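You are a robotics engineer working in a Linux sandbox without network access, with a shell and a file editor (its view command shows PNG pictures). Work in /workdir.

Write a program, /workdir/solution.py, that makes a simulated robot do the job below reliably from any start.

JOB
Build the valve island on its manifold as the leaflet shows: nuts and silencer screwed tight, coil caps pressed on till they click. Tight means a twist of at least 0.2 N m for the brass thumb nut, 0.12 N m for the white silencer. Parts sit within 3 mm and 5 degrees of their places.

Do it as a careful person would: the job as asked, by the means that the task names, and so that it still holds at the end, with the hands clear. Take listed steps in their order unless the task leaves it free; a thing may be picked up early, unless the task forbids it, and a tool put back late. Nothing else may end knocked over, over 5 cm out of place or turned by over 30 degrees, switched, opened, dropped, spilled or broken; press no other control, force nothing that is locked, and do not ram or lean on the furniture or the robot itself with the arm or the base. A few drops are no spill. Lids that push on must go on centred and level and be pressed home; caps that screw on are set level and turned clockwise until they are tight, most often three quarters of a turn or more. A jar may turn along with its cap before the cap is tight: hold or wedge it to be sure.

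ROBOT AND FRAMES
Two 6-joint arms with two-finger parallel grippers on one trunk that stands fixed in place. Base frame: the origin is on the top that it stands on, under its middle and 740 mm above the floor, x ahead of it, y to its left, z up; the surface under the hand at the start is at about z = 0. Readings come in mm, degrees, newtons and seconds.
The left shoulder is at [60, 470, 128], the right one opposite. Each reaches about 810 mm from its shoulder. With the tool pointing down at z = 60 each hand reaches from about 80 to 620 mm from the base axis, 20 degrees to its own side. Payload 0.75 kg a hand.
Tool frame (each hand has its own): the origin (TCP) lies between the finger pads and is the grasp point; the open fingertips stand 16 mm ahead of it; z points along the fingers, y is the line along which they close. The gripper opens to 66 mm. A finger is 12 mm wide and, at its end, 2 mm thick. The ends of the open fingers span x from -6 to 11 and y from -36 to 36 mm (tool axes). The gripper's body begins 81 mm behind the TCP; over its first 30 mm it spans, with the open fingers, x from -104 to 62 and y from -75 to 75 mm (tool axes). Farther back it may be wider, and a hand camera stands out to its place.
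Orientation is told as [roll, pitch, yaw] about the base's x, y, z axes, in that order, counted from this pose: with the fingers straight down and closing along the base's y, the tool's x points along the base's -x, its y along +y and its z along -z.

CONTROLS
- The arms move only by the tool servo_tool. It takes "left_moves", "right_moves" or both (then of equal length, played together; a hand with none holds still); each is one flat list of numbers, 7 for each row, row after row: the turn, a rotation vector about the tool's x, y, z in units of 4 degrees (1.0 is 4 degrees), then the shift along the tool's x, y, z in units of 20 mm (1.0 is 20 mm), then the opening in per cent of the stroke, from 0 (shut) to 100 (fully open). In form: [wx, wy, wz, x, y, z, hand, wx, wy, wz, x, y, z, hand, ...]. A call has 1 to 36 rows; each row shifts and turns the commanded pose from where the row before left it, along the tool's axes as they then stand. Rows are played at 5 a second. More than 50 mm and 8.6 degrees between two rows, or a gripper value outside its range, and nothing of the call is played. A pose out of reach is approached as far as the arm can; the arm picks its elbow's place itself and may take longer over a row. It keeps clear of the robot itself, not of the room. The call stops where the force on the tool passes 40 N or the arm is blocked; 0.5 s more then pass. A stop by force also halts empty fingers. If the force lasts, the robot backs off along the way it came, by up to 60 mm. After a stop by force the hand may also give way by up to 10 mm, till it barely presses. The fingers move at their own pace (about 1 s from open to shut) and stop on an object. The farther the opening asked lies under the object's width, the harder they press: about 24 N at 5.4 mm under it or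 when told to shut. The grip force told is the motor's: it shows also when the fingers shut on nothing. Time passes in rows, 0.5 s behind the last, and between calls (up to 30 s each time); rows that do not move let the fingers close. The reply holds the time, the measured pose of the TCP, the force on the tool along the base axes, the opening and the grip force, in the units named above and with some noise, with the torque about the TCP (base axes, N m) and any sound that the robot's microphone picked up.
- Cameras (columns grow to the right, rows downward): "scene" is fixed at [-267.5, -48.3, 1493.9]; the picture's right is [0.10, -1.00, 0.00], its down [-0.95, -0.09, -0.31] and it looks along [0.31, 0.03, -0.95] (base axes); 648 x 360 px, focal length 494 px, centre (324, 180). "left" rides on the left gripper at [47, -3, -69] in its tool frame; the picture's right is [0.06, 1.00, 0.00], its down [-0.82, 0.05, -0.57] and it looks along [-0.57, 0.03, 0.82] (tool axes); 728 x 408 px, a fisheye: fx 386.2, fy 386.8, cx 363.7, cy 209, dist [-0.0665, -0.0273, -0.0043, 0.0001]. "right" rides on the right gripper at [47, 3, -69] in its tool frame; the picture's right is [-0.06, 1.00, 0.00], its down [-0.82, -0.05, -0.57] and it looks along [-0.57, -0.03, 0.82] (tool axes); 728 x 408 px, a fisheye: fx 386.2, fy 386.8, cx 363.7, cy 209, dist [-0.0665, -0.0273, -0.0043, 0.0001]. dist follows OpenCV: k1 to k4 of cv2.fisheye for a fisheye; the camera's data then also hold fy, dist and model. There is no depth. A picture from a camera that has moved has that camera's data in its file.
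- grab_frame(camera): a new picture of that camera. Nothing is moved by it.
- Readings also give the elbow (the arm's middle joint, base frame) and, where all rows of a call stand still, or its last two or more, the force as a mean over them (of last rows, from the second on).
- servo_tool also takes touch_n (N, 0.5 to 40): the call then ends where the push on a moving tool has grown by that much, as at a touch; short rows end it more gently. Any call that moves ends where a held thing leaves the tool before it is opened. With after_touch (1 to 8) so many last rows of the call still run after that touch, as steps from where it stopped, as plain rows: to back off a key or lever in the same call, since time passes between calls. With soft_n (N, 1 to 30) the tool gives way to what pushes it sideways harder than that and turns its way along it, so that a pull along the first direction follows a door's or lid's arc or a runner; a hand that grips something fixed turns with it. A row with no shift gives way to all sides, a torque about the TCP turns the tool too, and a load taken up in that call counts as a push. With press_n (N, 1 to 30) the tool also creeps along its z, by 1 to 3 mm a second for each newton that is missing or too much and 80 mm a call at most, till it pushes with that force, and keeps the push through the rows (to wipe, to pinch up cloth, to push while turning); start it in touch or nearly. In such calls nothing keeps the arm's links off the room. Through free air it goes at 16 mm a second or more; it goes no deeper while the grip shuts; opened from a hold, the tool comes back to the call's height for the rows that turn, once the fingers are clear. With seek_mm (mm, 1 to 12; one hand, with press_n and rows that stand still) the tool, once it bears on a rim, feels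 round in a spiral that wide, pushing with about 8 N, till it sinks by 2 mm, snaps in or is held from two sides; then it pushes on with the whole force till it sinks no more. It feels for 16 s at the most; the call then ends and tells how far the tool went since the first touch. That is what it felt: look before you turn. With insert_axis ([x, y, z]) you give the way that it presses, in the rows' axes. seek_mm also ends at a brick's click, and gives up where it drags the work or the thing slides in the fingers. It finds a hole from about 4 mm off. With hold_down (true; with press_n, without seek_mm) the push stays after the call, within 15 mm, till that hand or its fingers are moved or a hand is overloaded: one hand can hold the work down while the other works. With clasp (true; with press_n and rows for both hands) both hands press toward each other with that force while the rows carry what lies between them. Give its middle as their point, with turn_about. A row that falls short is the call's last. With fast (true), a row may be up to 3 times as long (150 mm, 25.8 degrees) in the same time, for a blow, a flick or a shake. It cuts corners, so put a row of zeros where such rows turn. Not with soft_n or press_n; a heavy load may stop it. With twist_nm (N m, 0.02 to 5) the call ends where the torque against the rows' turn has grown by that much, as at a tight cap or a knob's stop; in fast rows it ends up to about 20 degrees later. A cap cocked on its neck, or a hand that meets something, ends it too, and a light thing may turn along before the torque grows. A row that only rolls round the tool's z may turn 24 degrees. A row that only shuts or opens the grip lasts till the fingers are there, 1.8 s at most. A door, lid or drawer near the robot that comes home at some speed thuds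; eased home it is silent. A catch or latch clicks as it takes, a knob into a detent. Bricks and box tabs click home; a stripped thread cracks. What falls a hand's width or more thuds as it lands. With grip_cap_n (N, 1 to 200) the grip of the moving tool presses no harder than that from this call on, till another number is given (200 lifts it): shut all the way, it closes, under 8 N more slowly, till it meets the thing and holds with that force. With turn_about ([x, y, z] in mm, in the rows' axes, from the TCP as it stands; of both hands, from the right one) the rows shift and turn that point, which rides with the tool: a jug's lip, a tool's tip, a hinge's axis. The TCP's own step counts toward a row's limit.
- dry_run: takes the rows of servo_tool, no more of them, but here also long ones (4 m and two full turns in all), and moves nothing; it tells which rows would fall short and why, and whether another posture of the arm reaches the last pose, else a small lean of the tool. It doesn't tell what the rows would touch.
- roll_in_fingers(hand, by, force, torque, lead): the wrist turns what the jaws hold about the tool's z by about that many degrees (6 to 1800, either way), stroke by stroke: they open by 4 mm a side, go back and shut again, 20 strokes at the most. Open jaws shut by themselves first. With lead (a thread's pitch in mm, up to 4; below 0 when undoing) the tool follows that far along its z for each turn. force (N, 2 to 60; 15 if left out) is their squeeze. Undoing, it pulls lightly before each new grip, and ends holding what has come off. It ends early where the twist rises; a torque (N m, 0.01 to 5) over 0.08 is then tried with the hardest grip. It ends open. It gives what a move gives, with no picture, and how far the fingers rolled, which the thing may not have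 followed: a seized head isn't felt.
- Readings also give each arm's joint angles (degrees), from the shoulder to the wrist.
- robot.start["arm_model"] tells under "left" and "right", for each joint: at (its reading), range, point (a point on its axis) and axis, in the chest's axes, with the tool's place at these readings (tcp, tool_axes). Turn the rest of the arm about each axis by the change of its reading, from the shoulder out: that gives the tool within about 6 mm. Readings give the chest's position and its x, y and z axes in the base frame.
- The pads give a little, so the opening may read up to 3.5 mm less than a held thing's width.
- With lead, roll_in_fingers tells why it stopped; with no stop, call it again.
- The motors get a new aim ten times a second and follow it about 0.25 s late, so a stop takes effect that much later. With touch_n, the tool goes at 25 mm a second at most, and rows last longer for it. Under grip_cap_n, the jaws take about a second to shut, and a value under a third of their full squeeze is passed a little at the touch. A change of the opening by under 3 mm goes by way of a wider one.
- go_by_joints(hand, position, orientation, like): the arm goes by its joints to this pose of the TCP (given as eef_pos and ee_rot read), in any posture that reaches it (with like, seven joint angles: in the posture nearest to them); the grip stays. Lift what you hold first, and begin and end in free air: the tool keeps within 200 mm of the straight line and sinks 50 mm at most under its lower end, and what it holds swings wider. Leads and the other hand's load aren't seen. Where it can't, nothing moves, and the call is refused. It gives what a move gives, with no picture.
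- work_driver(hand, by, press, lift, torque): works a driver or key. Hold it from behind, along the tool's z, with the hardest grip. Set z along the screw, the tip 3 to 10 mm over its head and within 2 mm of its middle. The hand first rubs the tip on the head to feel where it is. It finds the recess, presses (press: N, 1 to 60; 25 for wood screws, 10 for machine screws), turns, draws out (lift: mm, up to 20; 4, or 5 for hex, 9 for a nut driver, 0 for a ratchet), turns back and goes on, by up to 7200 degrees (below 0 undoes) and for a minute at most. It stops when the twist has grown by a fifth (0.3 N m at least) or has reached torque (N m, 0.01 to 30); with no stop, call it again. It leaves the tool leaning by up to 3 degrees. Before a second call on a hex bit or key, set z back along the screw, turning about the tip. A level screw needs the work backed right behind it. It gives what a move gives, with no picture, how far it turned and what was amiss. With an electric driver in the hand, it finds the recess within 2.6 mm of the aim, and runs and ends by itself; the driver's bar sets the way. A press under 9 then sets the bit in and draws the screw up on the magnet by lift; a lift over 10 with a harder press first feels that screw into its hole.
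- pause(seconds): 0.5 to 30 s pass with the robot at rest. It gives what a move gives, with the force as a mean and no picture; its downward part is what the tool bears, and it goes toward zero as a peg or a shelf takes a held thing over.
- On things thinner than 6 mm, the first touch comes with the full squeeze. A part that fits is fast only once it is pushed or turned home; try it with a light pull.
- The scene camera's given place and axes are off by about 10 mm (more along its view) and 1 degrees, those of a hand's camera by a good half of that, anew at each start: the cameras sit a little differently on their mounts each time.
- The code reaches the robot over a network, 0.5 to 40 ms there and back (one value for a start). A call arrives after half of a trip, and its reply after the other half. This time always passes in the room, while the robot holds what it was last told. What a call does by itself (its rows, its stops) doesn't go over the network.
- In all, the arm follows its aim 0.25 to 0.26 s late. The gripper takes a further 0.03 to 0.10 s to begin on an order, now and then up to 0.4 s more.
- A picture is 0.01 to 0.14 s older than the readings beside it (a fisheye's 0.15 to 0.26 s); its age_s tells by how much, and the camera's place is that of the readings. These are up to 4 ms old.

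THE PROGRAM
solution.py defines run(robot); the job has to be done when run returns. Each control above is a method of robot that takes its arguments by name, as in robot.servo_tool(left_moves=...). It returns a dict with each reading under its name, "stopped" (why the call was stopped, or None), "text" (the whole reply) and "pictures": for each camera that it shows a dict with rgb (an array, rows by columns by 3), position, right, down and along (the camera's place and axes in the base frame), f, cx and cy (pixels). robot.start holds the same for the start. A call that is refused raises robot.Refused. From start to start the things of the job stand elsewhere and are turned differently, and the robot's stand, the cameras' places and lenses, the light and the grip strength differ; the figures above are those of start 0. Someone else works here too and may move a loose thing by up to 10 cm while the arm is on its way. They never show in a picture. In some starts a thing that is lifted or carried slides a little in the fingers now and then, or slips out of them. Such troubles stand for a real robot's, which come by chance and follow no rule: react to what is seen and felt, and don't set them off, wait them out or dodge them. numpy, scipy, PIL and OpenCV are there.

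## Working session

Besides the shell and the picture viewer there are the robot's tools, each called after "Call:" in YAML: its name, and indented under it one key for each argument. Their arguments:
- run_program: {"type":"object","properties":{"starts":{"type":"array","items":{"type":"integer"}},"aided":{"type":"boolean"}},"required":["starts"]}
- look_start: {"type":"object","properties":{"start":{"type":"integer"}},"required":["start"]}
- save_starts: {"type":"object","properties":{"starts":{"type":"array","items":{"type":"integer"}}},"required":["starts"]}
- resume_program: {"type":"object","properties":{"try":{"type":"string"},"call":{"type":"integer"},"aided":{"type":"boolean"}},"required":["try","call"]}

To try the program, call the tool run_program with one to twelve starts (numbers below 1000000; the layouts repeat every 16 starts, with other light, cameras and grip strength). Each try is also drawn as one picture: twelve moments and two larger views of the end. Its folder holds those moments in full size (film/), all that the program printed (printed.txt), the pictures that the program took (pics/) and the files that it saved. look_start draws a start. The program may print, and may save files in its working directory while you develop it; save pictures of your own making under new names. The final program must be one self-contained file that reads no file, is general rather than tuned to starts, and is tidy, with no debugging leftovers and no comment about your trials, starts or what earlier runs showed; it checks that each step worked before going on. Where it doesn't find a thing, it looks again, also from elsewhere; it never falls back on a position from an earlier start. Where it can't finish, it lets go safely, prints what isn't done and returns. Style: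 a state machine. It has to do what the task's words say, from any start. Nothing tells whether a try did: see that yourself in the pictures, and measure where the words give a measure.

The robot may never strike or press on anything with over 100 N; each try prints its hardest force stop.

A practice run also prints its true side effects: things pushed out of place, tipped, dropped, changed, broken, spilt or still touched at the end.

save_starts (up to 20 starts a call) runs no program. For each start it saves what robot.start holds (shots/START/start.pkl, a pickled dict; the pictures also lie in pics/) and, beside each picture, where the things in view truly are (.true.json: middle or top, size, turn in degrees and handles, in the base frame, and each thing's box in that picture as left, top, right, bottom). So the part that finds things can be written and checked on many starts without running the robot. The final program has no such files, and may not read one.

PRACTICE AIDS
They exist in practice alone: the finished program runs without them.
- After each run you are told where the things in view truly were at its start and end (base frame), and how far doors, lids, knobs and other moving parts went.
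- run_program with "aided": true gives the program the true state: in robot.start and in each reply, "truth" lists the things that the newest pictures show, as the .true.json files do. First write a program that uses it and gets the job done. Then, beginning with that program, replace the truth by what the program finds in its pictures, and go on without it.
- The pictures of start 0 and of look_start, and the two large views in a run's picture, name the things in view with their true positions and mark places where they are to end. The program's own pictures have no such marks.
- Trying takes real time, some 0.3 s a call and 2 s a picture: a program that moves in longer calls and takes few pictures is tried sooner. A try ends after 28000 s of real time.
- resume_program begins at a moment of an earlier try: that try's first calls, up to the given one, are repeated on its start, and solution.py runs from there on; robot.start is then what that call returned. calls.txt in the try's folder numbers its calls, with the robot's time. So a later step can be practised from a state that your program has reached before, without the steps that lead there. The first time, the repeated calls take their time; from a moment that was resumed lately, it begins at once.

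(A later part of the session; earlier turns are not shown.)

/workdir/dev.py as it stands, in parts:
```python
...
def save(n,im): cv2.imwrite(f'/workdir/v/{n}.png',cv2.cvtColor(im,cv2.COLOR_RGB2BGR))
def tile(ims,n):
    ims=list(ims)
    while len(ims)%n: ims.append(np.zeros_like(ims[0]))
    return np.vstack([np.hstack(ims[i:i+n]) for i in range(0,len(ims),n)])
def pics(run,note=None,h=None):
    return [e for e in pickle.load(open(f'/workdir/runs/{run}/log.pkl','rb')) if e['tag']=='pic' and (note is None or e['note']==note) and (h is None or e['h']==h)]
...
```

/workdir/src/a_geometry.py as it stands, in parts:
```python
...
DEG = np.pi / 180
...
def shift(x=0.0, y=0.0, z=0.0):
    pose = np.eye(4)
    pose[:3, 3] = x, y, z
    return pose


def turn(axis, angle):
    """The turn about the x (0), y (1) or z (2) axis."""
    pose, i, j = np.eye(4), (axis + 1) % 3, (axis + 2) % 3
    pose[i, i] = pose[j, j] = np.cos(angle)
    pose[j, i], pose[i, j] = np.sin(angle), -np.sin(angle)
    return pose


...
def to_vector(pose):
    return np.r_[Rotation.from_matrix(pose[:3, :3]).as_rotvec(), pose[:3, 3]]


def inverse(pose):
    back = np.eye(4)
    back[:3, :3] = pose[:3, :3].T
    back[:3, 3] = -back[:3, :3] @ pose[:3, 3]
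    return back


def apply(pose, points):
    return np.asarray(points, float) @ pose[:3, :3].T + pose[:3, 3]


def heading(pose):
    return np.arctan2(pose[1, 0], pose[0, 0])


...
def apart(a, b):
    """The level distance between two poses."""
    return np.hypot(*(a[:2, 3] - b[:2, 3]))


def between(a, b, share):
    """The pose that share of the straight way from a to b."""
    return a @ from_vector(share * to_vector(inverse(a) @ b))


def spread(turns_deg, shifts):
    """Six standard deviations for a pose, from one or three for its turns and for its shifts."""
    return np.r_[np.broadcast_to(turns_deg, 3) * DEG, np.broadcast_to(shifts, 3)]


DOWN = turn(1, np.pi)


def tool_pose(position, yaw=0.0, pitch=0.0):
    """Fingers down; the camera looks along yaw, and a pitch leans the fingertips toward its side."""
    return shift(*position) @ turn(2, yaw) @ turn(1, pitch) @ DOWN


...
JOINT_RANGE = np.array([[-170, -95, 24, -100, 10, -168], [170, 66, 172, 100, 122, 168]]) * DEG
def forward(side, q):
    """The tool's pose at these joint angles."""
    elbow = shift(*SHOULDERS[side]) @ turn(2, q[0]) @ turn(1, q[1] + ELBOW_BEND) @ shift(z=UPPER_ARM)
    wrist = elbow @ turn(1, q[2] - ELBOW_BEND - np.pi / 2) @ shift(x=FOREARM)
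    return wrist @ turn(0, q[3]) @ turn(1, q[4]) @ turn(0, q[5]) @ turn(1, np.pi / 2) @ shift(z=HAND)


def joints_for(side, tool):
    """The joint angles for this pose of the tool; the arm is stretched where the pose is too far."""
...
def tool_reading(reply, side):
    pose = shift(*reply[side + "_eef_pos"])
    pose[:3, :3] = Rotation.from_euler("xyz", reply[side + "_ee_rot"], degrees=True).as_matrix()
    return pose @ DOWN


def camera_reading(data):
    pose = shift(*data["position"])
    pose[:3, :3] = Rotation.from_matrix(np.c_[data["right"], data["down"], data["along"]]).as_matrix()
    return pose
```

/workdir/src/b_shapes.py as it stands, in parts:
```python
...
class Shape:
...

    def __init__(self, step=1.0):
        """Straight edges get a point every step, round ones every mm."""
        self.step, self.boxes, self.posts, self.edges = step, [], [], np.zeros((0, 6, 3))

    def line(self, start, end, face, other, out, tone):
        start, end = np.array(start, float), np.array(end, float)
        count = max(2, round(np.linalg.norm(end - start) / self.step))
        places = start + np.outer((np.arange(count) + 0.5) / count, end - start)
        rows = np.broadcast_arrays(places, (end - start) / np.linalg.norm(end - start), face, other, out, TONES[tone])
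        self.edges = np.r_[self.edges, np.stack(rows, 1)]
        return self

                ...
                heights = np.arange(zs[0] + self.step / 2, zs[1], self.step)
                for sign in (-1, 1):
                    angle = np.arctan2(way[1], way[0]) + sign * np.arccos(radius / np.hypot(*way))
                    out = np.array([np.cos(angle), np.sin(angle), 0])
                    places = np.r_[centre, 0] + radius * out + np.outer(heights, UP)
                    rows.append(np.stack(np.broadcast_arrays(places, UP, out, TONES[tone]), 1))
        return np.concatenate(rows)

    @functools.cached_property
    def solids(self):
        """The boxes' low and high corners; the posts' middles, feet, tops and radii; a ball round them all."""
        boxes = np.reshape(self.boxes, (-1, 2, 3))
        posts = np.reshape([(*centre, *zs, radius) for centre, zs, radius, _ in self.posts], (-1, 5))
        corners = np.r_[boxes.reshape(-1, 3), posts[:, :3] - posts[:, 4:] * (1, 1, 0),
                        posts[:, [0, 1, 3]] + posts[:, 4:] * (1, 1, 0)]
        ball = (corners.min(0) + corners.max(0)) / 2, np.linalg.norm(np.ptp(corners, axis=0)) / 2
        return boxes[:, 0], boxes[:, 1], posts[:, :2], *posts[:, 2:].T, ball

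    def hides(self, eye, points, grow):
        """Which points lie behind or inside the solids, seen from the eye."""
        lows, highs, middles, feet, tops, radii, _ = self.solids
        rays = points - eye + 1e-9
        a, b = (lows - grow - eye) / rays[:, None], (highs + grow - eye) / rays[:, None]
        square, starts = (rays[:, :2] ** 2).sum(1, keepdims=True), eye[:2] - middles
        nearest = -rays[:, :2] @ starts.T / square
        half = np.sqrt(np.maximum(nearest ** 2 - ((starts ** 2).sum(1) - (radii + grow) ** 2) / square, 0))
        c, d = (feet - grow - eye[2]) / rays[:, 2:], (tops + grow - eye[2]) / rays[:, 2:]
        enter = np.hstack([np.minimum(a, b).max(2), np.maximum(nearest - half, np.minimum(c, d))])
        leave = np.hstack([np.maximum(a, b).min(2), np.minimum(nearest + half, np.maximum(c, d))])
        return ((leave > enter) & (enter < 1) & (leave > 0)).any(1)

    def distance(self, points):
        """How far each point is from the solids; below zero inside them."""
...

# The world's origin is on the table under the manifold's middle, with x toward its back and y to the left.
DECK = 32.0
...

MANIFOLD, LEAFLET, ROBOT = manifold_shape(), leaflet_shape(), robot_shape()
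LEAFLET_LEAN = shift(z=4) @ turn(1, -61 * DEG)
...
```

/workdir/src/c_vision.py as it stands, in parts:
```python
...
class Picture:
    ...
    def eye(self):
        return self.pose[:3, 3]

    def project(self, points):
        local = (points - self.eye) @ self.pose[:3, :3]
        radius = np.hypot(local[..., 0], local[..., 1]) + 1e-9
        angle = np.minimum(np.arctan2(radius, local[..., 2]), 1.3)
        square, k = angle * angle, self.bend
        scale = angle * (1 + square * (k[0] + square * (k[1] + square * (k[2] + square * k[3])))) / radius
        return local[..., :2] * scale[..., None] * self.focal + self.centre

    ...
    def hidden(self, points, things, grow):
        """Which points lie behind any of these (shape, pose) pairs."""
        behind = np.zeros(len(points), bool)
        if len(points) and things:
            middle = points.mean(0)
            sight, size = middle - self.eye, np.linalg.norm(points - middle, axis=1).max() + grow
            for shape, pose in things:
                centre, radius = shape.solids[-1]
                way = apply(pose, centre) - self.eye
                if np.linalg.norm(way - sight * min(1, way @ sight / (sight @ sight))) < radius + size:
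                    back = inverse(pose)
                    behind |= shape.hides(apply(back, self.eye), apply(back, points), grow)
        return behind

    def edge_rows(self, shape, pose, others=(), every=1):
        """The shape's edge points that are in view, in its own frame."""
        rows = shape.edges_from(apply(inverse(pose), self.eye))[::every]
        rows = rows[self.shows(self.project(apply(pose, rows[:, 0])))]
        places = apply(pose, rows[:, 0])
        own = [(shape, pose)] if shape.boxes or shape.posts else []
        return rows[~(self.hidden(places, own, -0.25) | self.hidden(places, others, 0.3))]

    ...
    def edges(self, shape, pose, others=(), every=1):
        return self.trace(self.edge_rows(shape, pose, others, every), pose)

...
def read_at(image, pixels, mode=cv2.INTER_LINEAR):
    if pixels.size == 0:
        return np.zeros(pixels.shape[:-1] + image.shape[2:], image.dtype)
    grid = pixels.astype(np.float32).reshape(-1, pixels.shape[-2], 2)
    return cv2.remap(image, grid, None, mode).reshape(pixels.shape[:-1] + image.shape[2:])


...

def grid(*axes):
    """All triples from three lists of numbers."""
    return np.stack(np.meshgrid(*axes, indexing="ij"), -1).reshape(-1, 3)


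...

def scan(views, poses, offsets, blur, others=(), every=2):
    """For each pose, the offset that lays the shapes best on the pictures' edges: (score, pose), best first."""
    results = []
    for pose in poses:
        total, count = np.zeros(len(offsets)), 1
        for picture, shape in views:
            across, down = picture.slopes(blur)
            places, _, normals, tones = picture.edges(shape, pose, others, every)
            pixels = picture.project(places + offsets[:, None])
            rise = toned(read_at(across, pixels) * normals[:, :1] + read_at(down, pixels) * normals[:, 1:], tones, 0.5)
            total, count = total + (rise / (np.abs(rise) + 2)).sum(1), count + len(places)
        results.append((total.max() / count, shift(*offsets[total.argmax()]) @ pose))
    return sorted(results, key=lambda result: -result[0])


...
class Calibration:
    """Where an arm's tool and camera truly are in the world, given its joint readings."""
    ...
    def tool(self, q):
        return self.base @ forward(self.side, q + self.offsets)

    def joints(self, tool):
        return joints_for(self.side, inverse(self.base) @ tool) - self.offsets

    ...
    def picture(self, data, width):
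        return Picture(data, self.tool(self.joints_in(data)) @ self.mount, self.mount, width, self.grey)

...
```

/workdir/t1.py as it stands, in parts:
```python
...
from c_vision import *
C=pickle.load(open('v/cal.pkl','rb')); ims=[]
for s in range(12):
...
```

```bash
cd /workdir; cat > t5.py <<'E'
from dev import *
E=pics('008_start3')
ims=[(255*(e['pic']['rgb']/255.)**.7).astype(np.uint8) for e in E]
save('a',tile(ims[:4],2))
E
python3 t5.py
```

```text
(no output)
```

View /workdir/v/a.png

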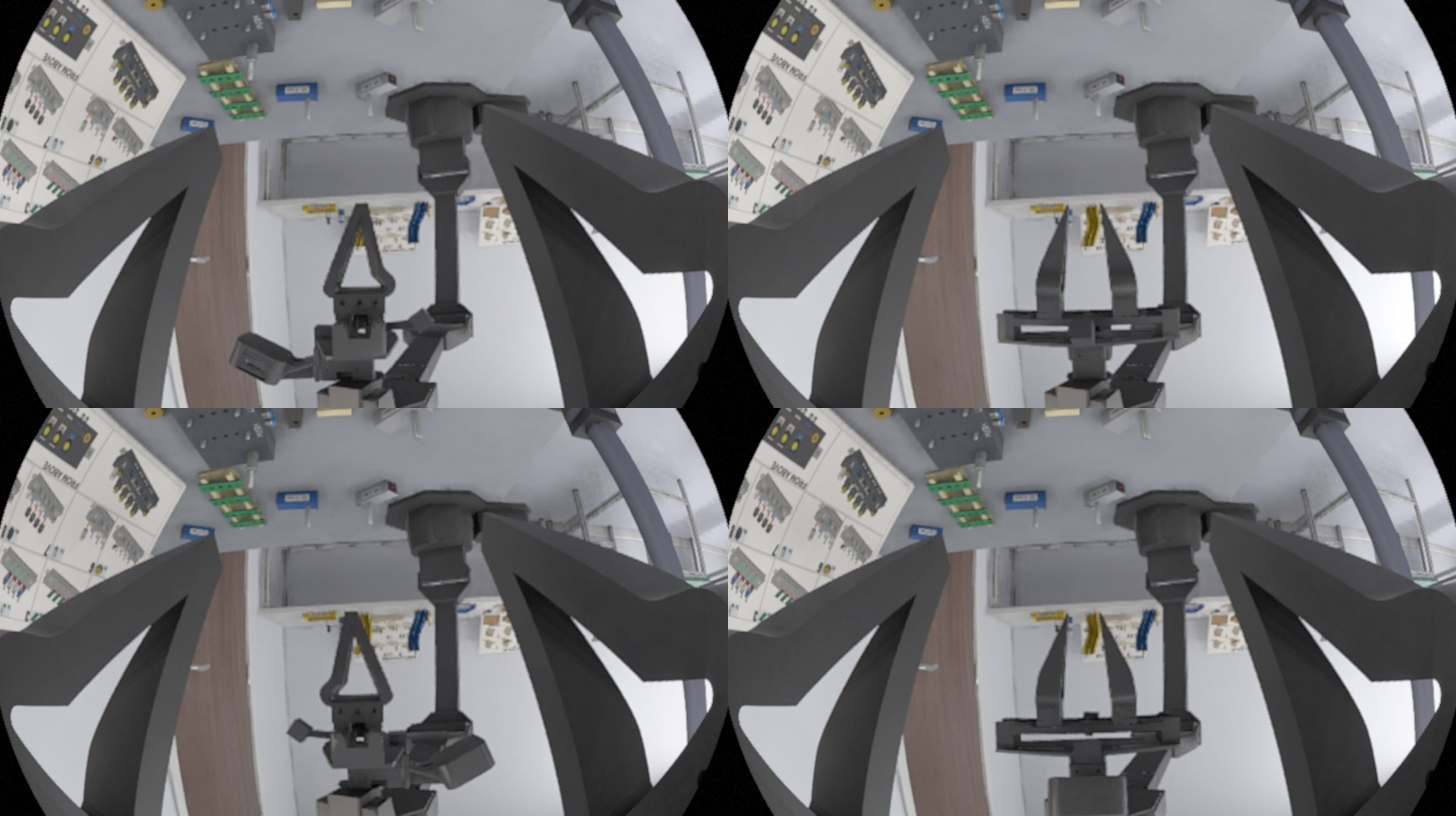

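View /workdir/start0/pics/000_scene.png

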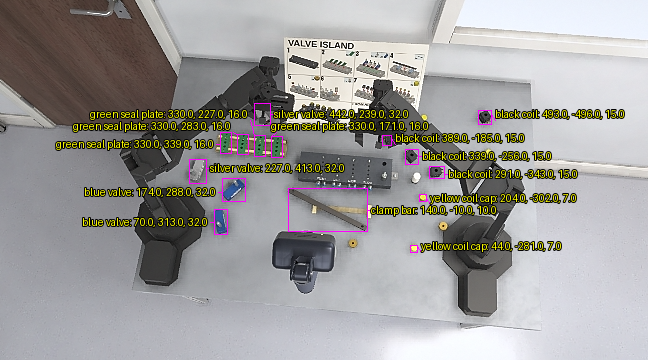

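```bash
cd /workdir; cat > t5.py <<'E'
from dev import *
from c_vision import *
C=pickle.load(open('v/cal.pkl','rb'))
E=pics('008_start3'); ims=[]
for e in E[:4]:
    p=C[3,'right'].picture(e['pic'],66); c=C[3,'left']; T=c.tool(joints_for('left',tool_reading(e['r'],'left')))
    # ortho onto the tool plane facing the camera
    a=np.arange(-130,130,.5); z=np.arange(-200,30,.5)
    A,Z=np.meshgrid(a,z)
    if e['note'] in('0','180'):
        sg=np.sign(apply(inverse(T),p.eye)[1]); P=np.dstack([A,0*A+sg*16,Z])
    else: P=np.dstack([0*A,A,Z])
    im=read_at(p.rgb,p.project(apply(T,P)),cv2.INTER_CUBIC); im=(255*(im/255.)**.6).astype(np.uint8).copy()
    for v in range(-120,121,20): cv2.line(im,(int((v+130)*2),0),(int((v+130)*2),460),(255,0,0) if v==0 else (0,120,255),1); cv2.putText(im,str(v),(int((v+130)*2)-12,12),0,.35,(255,255,0))
    for v in range(-180,21,20): cv2.line(im,(0,int((v+200)*2)),(520,int((v+200)*2)),(255,0,0) if v==0 else (0,120,255),1); cv2.putText(im,str(v),(0,int((v+200)*2)-2),0,.35,(255,255,0))
    ims.append(im); print(e['note'],e['r']['left_width'],apply(inverse(T),p.eye))
save('a',cv2.resize(tile(ims,2),None,fx=1.3,fy=1.3))
E
python3 t5.py
```

```text
0 26.1 [   2.32 -323.98  -37.45]
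90 26.1 [323.16   2.97 -35.82]
180 26.1 [ -6.38 323.17 -35.31]
-90 26.1 [-323.3    -4.55  -35.42]
```

View /workdir/v/a.png

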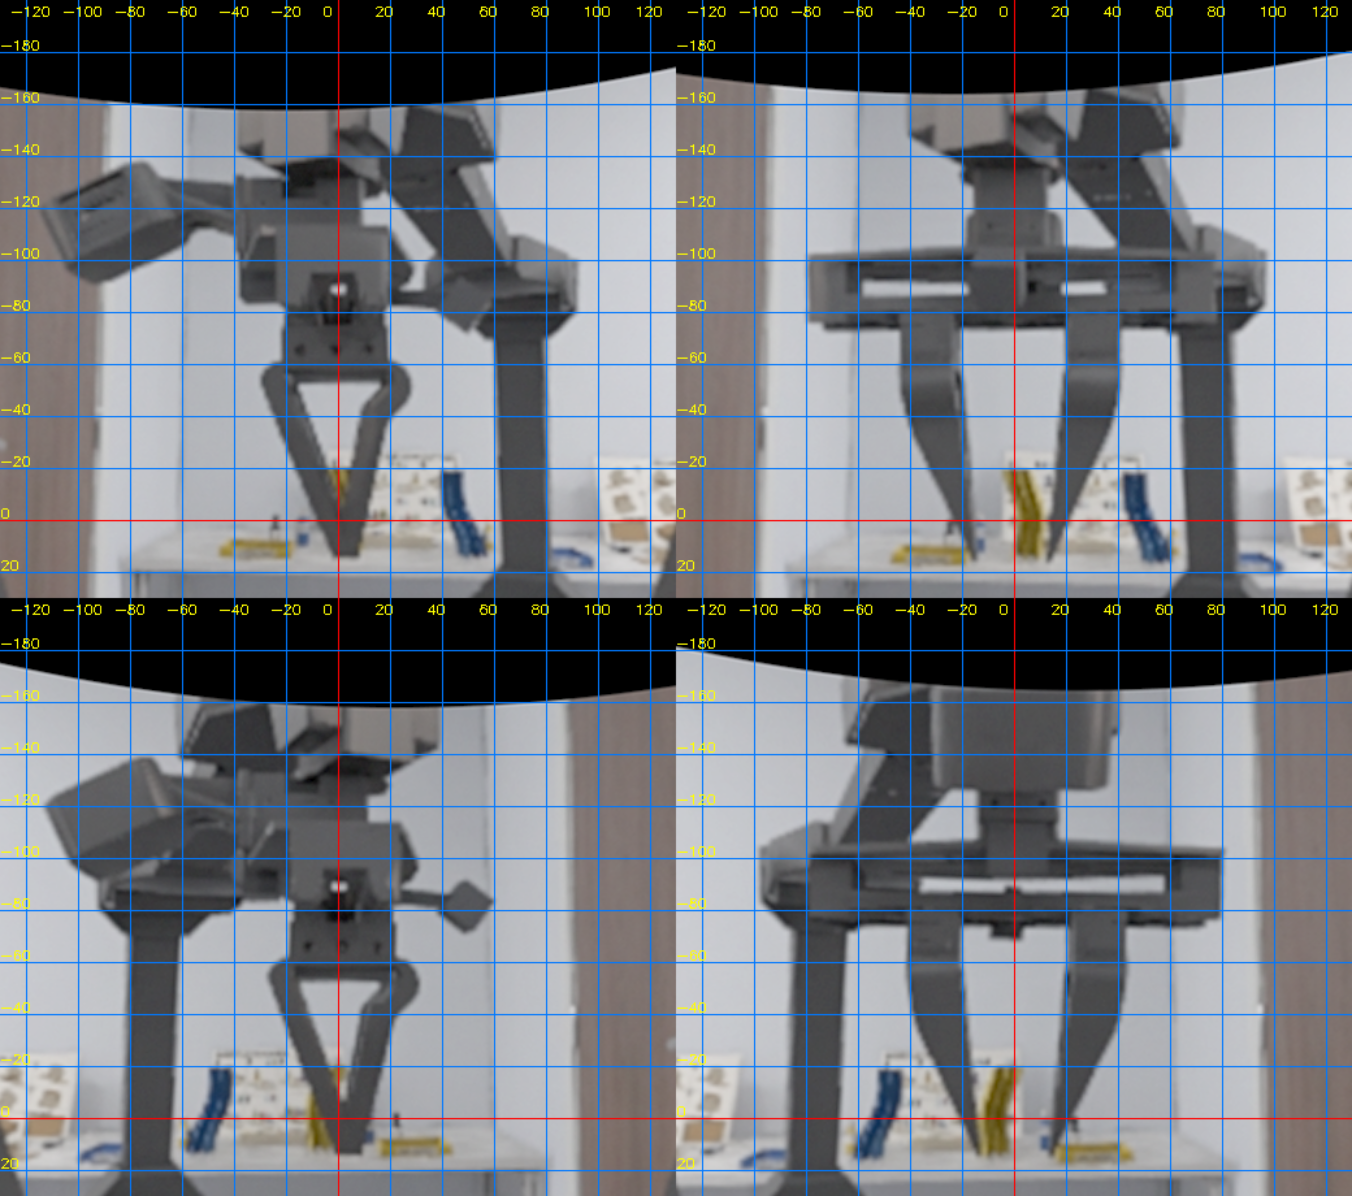

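```bash
cd /workdir
python3 - <<'E'
import re
p='/workdir/src/b_shapes.py'; s=open(p).read()
old=s[s.index('    @functools.cached_property\n    def solids'):s.index('    def hides(')]
new='''    @functools.cached_property
    def solids(self):
        """The boxes' low and high corners; the posts' middles, feet, tops and radii."""
        boxes = np.reshape(self.boxes, (-1, 2, 3))
        posts = np.reshape([(*centre, *zs, radius) for centre, zs, radius, _ in self.posts], (-1, 5))
        return boxes[:, 0], boxes[:, 1], posts[:, :2], *posts[:, 2:].T

    @functools.cached_property
    def bounds(self):
        """The middle and half the size of a box round the solids."""
        lows, highs, middles, feet, tops, radii = self.solids
        corners = np.r_[lows, highs, np.c_[middles - radii[:, None], feet], np.c_[middles + radii[:, None], tops]]
        return (corners.min(0) + corners.max(0)) / 2, np.ptp(corners, axis=0) / 2

'''
s=s.replace(old,new).replace('radii, _ = self.solids','radii = self.solids')
s=s.replace('''    def __init__(self, step=1.0):
        """Straight edges get a point every step, round ones every mm."""
        self.step, self.boxes, self.posts, self.edges = step, [], [], np.zeros((0, 6, 3))
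''','''    def __init__(self, step=1.0):
        """Straight edges get a point every step, round ones every mm."""
        self.step, self.boxes, self.posts, self.edges = step, [], [], np.zeros((0, 6, 3))

    def members(self, pose):
        """The (shape, pose) pairs that may hide this one's edges."""
        return [(self, pose)] if self.boxes or self.posts else []
''')
s=s.replace('''# The world's origin is on the table''','''class Group:
    """Several (shape, pose) pairs that are looked for as one."""

    def __init__(self, things):
        self.things = things

    def members(self, pose):
        return [(shape, pose @ own) for shape, own in self.things]

    def edges_from(self, eye):
        parts = [(shape.edges_from(apply(inverse(pose), eye)), pose) for shape, pose in self.things]
        return np.concatenate([np.hstack([apply(pose, rows[:, :1]), rows[:, 1:3] @ pose[:3, :3].T, rows[:, 3:]])
                               for rows, pose in parts])


# The world's origin is on the table''')
s=s.replace('''MANIFOLD, LEAFLET, ROBOT =''','''@functools.lru_cache
def hand_points(width):
    """Points over the fingers, their rail, the two camera cases and the wrist, in the tool's frame."""
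    boxes = [((-22, 22), (-77, 77), (-104, -79)), ((22, 60), (-11, 11), (-91, -71)),
             ((-112, -38), (-22, 22), (-138, -90)), ((-38, 38), (-38, 38), (-220, -104))]
    points = [grid(*(np.linspace(low, high, (high - low) // 18 + 2) for low, high in box)) for box in boxes]
    for sign, back in itertools.product((-1, 1), (0, 4, 9, 15, 22, 30, 39, 49, 60, 72)):
        ys = sign * (width / 2 + np.linspace(0.1 * back, min(2 + 0.44 * back, 28), 2 + back // 25))
        points.append(grid(np.linspace(-1.2 - 0.37 * back, 9 + 0.27 * back, 3 + back // 12), ys, [16 - back]))
    return np.concatenate(points)


def clearance(points, things, limit=20.0):
    """How near the points come to any of these (shape, pose) pairs, up to the limit."""
    for shape, pose in things:
        (middle, half), local = shape.bounds, apply(inverse(pose), points)
        near = local[(np.abs(local - middle) < half + max(limit, 0)).all(1)]
        limit = min(limit, shape.distance(near).min()) if len(near) else limit
    return limit


MANIFOLD, LEAFLET, ROBOT =''')
open(p,'w').write(s)
p='/workdir/src/c_vision.py'; s=open(p).read()
s=s.replace('''                centre, radius = shape.solids[-1]
''','''                centre, half = shape.bounds
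''').replace('< radius + size:','< np.linalg.norm(half) + size:')
s=s.replace('''        own = [(shape, pose)] if shape.boxes or shape.posts else []
        return rows[~(self.hidden(places, own, -0.25) | self.hidden(places, others, 0.3))]''','''        return rows[~(self.hidden(places, shape.members(pose), -0.25) | self.hidden(places, others, 0.3))]''')
g=s[s.index('def grid(*axes)'):s.index('def scan(')]
s=s.replace(g,'')
open(p,'w').write(s)
p='/workdir/src/a_geometry.py'; s=open(p).read()
s=s.replace('DOWN = turn(1, np.pi)\n',g+'DOWN = turn(1, np.pi)\n')
open(p,'w').write(s)
E
cat > src/d_arm.py <<'E'
from c_vision import *


# ----------------------------------------------------------------------------------------------------- arms

class Trouble(Exception):
    """A step that did not work."""


class Arm:
    """One arm, moved by world poses. Its joints come to rest short of their aims, which is allowed for here."""

    STROKE = 66.0
    FRICTION = np.array([0.2, 0.75, 0.45, 0.25, 0.25, 0.25]) * DEG

    def __init__(self, robot, side):
        self.robot, self.side = robot, side
        mount = inverse(tool_reading(robot.start, side)) @ camera_reading(robot.start["pictures"][side])
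        self.calibration = Calibration(side, mount)
        self.read(robot.start)
        self.aim, self.opening, self.lost_aim = self.q, self.STROKE, True
        self.ways, self.sag = np.zeros(6), np.array([0, 1.0, 0.4, 0, 0, 0]) * DEG

    def read(self, reply):
        self.reply, self.width = reply, reply[self.side + "_width"]
        self.q = joints_for(self.side, tool_reading(reply, self.side))
        return reply

    @property
    def pose(self):
        return self.calibration.tool(self.q)

    def reaches(self, pose):
        q = self.calibration.joints(pose)
        return bool(((q > JOINT_RANGE[:, 0]) & (q < JOINT_RANGE[:, 1])).all())

    def look(self):
        self.data = self.robot.grab_frame(camera=self.side)["pictures"][self.side]
        return self.calibration.picture(self.data, self.width)

    def play(self, aims, **options):
        """Sends these joint aims as rows of the tool. After a stop the aim is only roughly known."""
        rows = []
        for aim in aims:
            count = 1 + int(np.max(np.linalg.norm(self.step(self.aim, aim).reshape(2, 3), axis=1) / (8 * DEG, 45)))
            for before, after in itertools.pairwise(np.linspace(self.aim, aim, count + 1)):
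                rows.append([*self.step(before, after) / spread(4, 20), 100 * self.opening / self.STROKE])
            self.aim = aim
        for first in range(0, len(rows), 36):
            moves = {self.side + "_moves": np.ravel(rows[first:first + 36]).tolist()}
            if self.read(self.robot.servo_tool(**moves, **options))["stopped"]:
                self.aim, self.lost_aim = self.q - self.sag + self.ways * self.FRICTION, True
                break
        return self.reply["stopped"]

    def step(self, before, after):
        return to_vector(inverse(forward(self.side, before)) @ forward(self.side, after))

    def follow(self, path, free=True, **options):
        """Goes through these joint angles, a row each. Moves through free air also tell how the joints sag."""
        start, before, aims = self.q, self.q, [self.aim]
        for q in path:
            moving = np.abs(q - before) > 0.02 * DEG
            self.ways = np.where(moving, np.sign(q - before), self.ways)
            aims.append(np.where(moving, q - self.sag + self.ways * self.FRICTION, aims[-1]))
            before = np.where(moving, q, before)
        stopped = self.play(aims[1:] + aims[-1:], **options)
        if stopped and free:
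            raise Trouble(f"the {self.side} arm was stopped: {stopped}")
        if free:
            self.sag += 0.8 * (self.q - before) * (before != start)
        return stopped

    def joints_near(self, goal):
        """The goal's joint angles; what a wrist joint would have to turn too finely is left to the others."""
        q = self.calibration.joints(goal)
        q[3:] = np.where(np.abs(q - self.q) < 0.25 * DEG, self.q, q)[3:]
        place = self.calibration.tool(q)[:3, 3]
        slopes = [(self.calibration.tool(q + change)[:3, 3] - place) / 1e-4 for change in np.eye(6)[:3] * 1e-4]
        q[:3] += np.linalg.solve(np.transpose(slopes), goal[:3, 3] - place)
        return q

    def glide(self, goal, step=5.0, **options):
        """Goes straight to a pose nearby, by step a row."""
        start, end = self.pose, self.calibration.tool(self.joints_near(goal))
        count = 1 + int(np.max(np.linalg.norm(to_vector(inverse(start) @ end).reshape(2, 3), axis=1) / (step * DEG, step)))
        return self.follow([self.calibration.joints(between(start, end, k / count)) for k in range(1, count + 1)], **options)

    def settle(self, goal, tolerance, drop=8.0):
        """Comes down on the goal from drop above it, correcting on the way, till it is that near sideways."""
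        for _ in range(4):
            for share in (1, 0.45, 0):
                if self.pose[2, 3] > goal[2, 3] + share * drop + 1.5 or share == 1:
                    self.glide(shift(z=share * drop) @ goal, 8 if share == 1 else 3)
            if apart(self.pose, goal) < tolerance:
                return

    def grip(self, opening, rows=2, **options):
        self.opening = float(np.clip(opening, 0, self.STROKE))
        self.play([self.aim] * rows, **options)

    def regain_aim(self):
        """In free air, names the aim anew, so that it is exactly known."""
        if self.lost_aim:
            pose = forward(self.side, self.aim) @ DOWN
            self.read(self.robot.go_by_joints(
                hand=self.side, position=pose[:3, 3].tolist(), like=self.reply[self.side + "_joint angles"],
                orientation=Rotation.from_matrix(pose[:3, :3]).as_euler("xyz", degrees=True).tolist()))
            self.lost_aim = False
E
cat > devtail.py <<'E'


# ================= DEV =================
import pickle as _pk, os as _os, json as _js, time as _tm, sys as _sys, traceback as _tb
np.set_printoptions(precision=2, suppress=True, linewidth=200)
class Rec:
    def __init__(s, robot, n=0):
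        s.r, s.n, s.start, s.Refused = robot, n, robot.start, robot.Refused
        s.f = open('log.pks', 'wb'); s.t = open('trace.txt', 'w', buffering=1); s.t0 = _tm.time(); s.dump('start', {}, robot.start)
    def dump(s, name, kw, r):
        r = dict(r); r['pictures'] = {k: {a: b for a, b in v.items() if a != 'rgb'} for k, v in (r.get('pictures') or {}).items()}
        _pk.dump((s.n, name, kw, r, ARMS()), s.f); s.f.flush()
    def __getattr__(s, name):
        if name.startswith('__'): raise AttributeError(name)
        def call(**kw):
            t = _tm.time()
            try: r = getattr(s.r, name)(**kw)
            except s.Refused as e:
                s.n += 1; s.dump(name, kw, {'refused': str(e)}); LOG('REFUSED', name, e); raise
            s.n += 1; s.dump(name, kw, r)
            h = kw.get('hand') or kw.get('camera') or ('left' if 'left_moves' in kw else 'right')
            o = {k: (len(v) // 7 if k.endswith('moves') else v) for k, v in kw.items() if k not in ('hand', 'camera', 'position', 'orientation', 'like')}
            a = ARM.get(h); x = ''
            if h + '_eef_pos' in r and a:
                x = f"{a.calibration.tool(joints_for(h, tool_reading(r, h)))[:3, 3]} w{r[h + '_width']} g{r[h + '_grasp_force']} F{r[h + '_force']} t{r['t']}"
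            extra = [l for l in r['text'].split('\n') if not l.startswith(('t:', 'left_', 'right_', 'chest', 'truth'))] if name != 'grab_frame' else ''
            s.t.write(f"  #{s.n} {name[:5]} {h[0]} {' '.join(f'{k[-7:]}={v}' for k, v in o.items())} {x} {extra or ''} [{_tm.time() - t:.1f}]\n")
            return r
        return call
ARM, REC = {}, []
def ARMS(): return {h: dict(aim=a.aim.copy(), ways=a.ways.copy(), sag=a.sag.copy(), opening=a.opening, lost=a.lost_aim) for h, a in ARM.items() if hasattr(a, 'sag')}
def LOG(*a):
    if REC: REC[0].t.write(' '.join(map(str, a)) + '\n')
def dv(T):
    v = to_vector(T); v[:3] /= DEG; return v
def xyh(T): return np.r_[T[:3, 3], heading(T) / DEG]
_init = Arm.__init__
def _ai(s, robot, side): _init(s, robot, side); ARM[side] = s
Arm.__init__ = _ai
class _P(_pk.Pickler):
    def persistent_id(s, o):
        if isinstance(o, Rec): return 'robot'
        if isinstance(o, (Shape, Kind)):
            for k, v in globals().items():
                if v is o: return k
                if isinstance(v, Kind) and v.shape is o: return k + '.shape'
        if isinstance(o, np.ndarray) and o.shape[:2] == (408, 728): return 'None'
    def reducer_override(s, o):
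        if isinstance(o, type) and globals().get(o.__name__) is o and o.__module__ == __name__: return _glob, (o.__name__,)
        return NotImplemented
def _glob(n): return globals()[n]
class _U(_pk.Unpickler):
    def persistent_load(s, k): return REC[0] if k == 'robot' else eval(k)
    def find_class(s, m, n): return globals()[n] if n in globals() and not m.startswith(('numpy', 'scipy', 'builtins', 'copyreg')) else super().find_class(m, n)
E
sed -n 1,400p src/b_shapes.py | grep -n "solids" ; python3 -c "
import sys; sys.path.insert(0,'src')
from d_arm import *
print(len(hand_points(40)), sys.version)
print(joints_for('left',tool_pose((300,0,100),0))/DEG, joints_for('left',tool_pose((300,0,100),30*DEG))/DEG)
"; cat runs/008_start3/calls.txt | head; python3 -c "
import pickle
L=pickle.load(open('/workdir/runs/008_start3/log.pkl','rb')); print(L[1]['r']['text']); print(L[4]['r']['text'])"
```

```text
80:    def solids(self):
88:        """The middle and half the size of a box round the solids."""
89:        lows, highs, middles, feet, tops, radii = self.solids
94:        """Which points lie behind or inside the solids, seen from the eye."""
95:        lows, highs, middles, feet, tops, radii = self.solids
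107:        """How far each point is from the solids; below zero inside them."""
108:        lows, highs, middles, feet, tops, radii = self.solids
852 3.13.15 (main, Aug  5 2026, 12:25:43) [GCC 15.3.0]
[-6.29494030e+01  3.73383789e+01  5.85366002e+01  3.14105717e-15
  8.41250209e+01 -6.29494030e+01] [-6.29494030e+01  3.73383789e+01  5.85366002e+01  3.52220735e-15
  8.41250209e+01 -9.29494030e+01]
1 1.1 s go_by_joints
2 3.8 s go_by_joints
3 5.1 s go_by_joints
4 6.4 s servo_tool
5 6.5 s grab_frame
6 8.3 s go_by_joints
7 9.1 s servo_tool
8 9.1 s grab_frame
9 13.3 s go_by_joints
10 14.0 s servo_tool
t: 3.8
left_eef_pos: [251.5, 297.4, 295.3]
left_ee_rot: [0.6, 0.6, 0.0]
left_force: [3.5, -2.9, 1.9]
left_ft_torque: [-0.12, -0.05, 0.04]
left_width: 66.0
left_grasp_force: 0.1
left_joint angles: [42.1, -17.3, 0.0, 95.2, 0.0, 103.0, 42.0]
left_elbow: [36.0, 491.4, 430.4]
right_eef_pos: [230.3, -148.5, 282.7]
right_ee_rot: [1.2, -48.7, 89.5]
right_force: [3.9, 3.0, 2.1]
right_ft_torque: [-0.15, 0.02, 0.09]
right_width: 65.9
right_grasp_force: 0.0
right_joint angles: [44.7, -21.8, 0.0, 114.4, 40.5, 56.7, -58.8]
right_elbow: [17.1, -510.5, 427.4]
chest position: [0.1, 0.2, 128.0]
chest axes: [[1.0, 0.0, 0.0], [0.0, 1.0, 0.0], [0.0, 0.0, 1.0]]
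t: 6.4
left_eef_pos: [228.7, 91.8, 263.7]
left_ee_rot: [1.3, 0.7, -0.2]
left_force: [-1.7, 4.8, -3.2]
left_mean force: [-2.72, 5.7, -2.91]
left_ft_torque: [0.17, -0.02, 0.02]
left_width: 26.1
left_grasp_force: 0.1
left_joint angles: [65.9, 12.8, 0.0, 66.5, 0.1, 102.2, 65.7]
left_elbow: [109.1, 355.5, 408.0]
right_eef_pos: [230.2, -148.7, 282.5]
right_ee_rot: [1.3, -48.8, 89.4]
right_force: [3.7, 3.2, 2.6]
right_mean force: [3.18, 3.19, 2.11]
right_ft_torque: [-0.11, 0.04, 0.08]
right_width: 65.9
right_grasp_force: 0.1
right_joint angles: [44.7, -21.8, 0.0, 114.6, 40.6, 56.7, -58.8]
right_elbow: [21.6, -508.9, 426.5]
left joints allow a turn about the tool's z of: [240.0, -110.0]
chest position: [0.1, 0.2, 128.0]
chest axes: [[1.0, 0.0, 0.0], [0.0, 1.0, 0.0], [0.0, 0.0, 1.0]]
```

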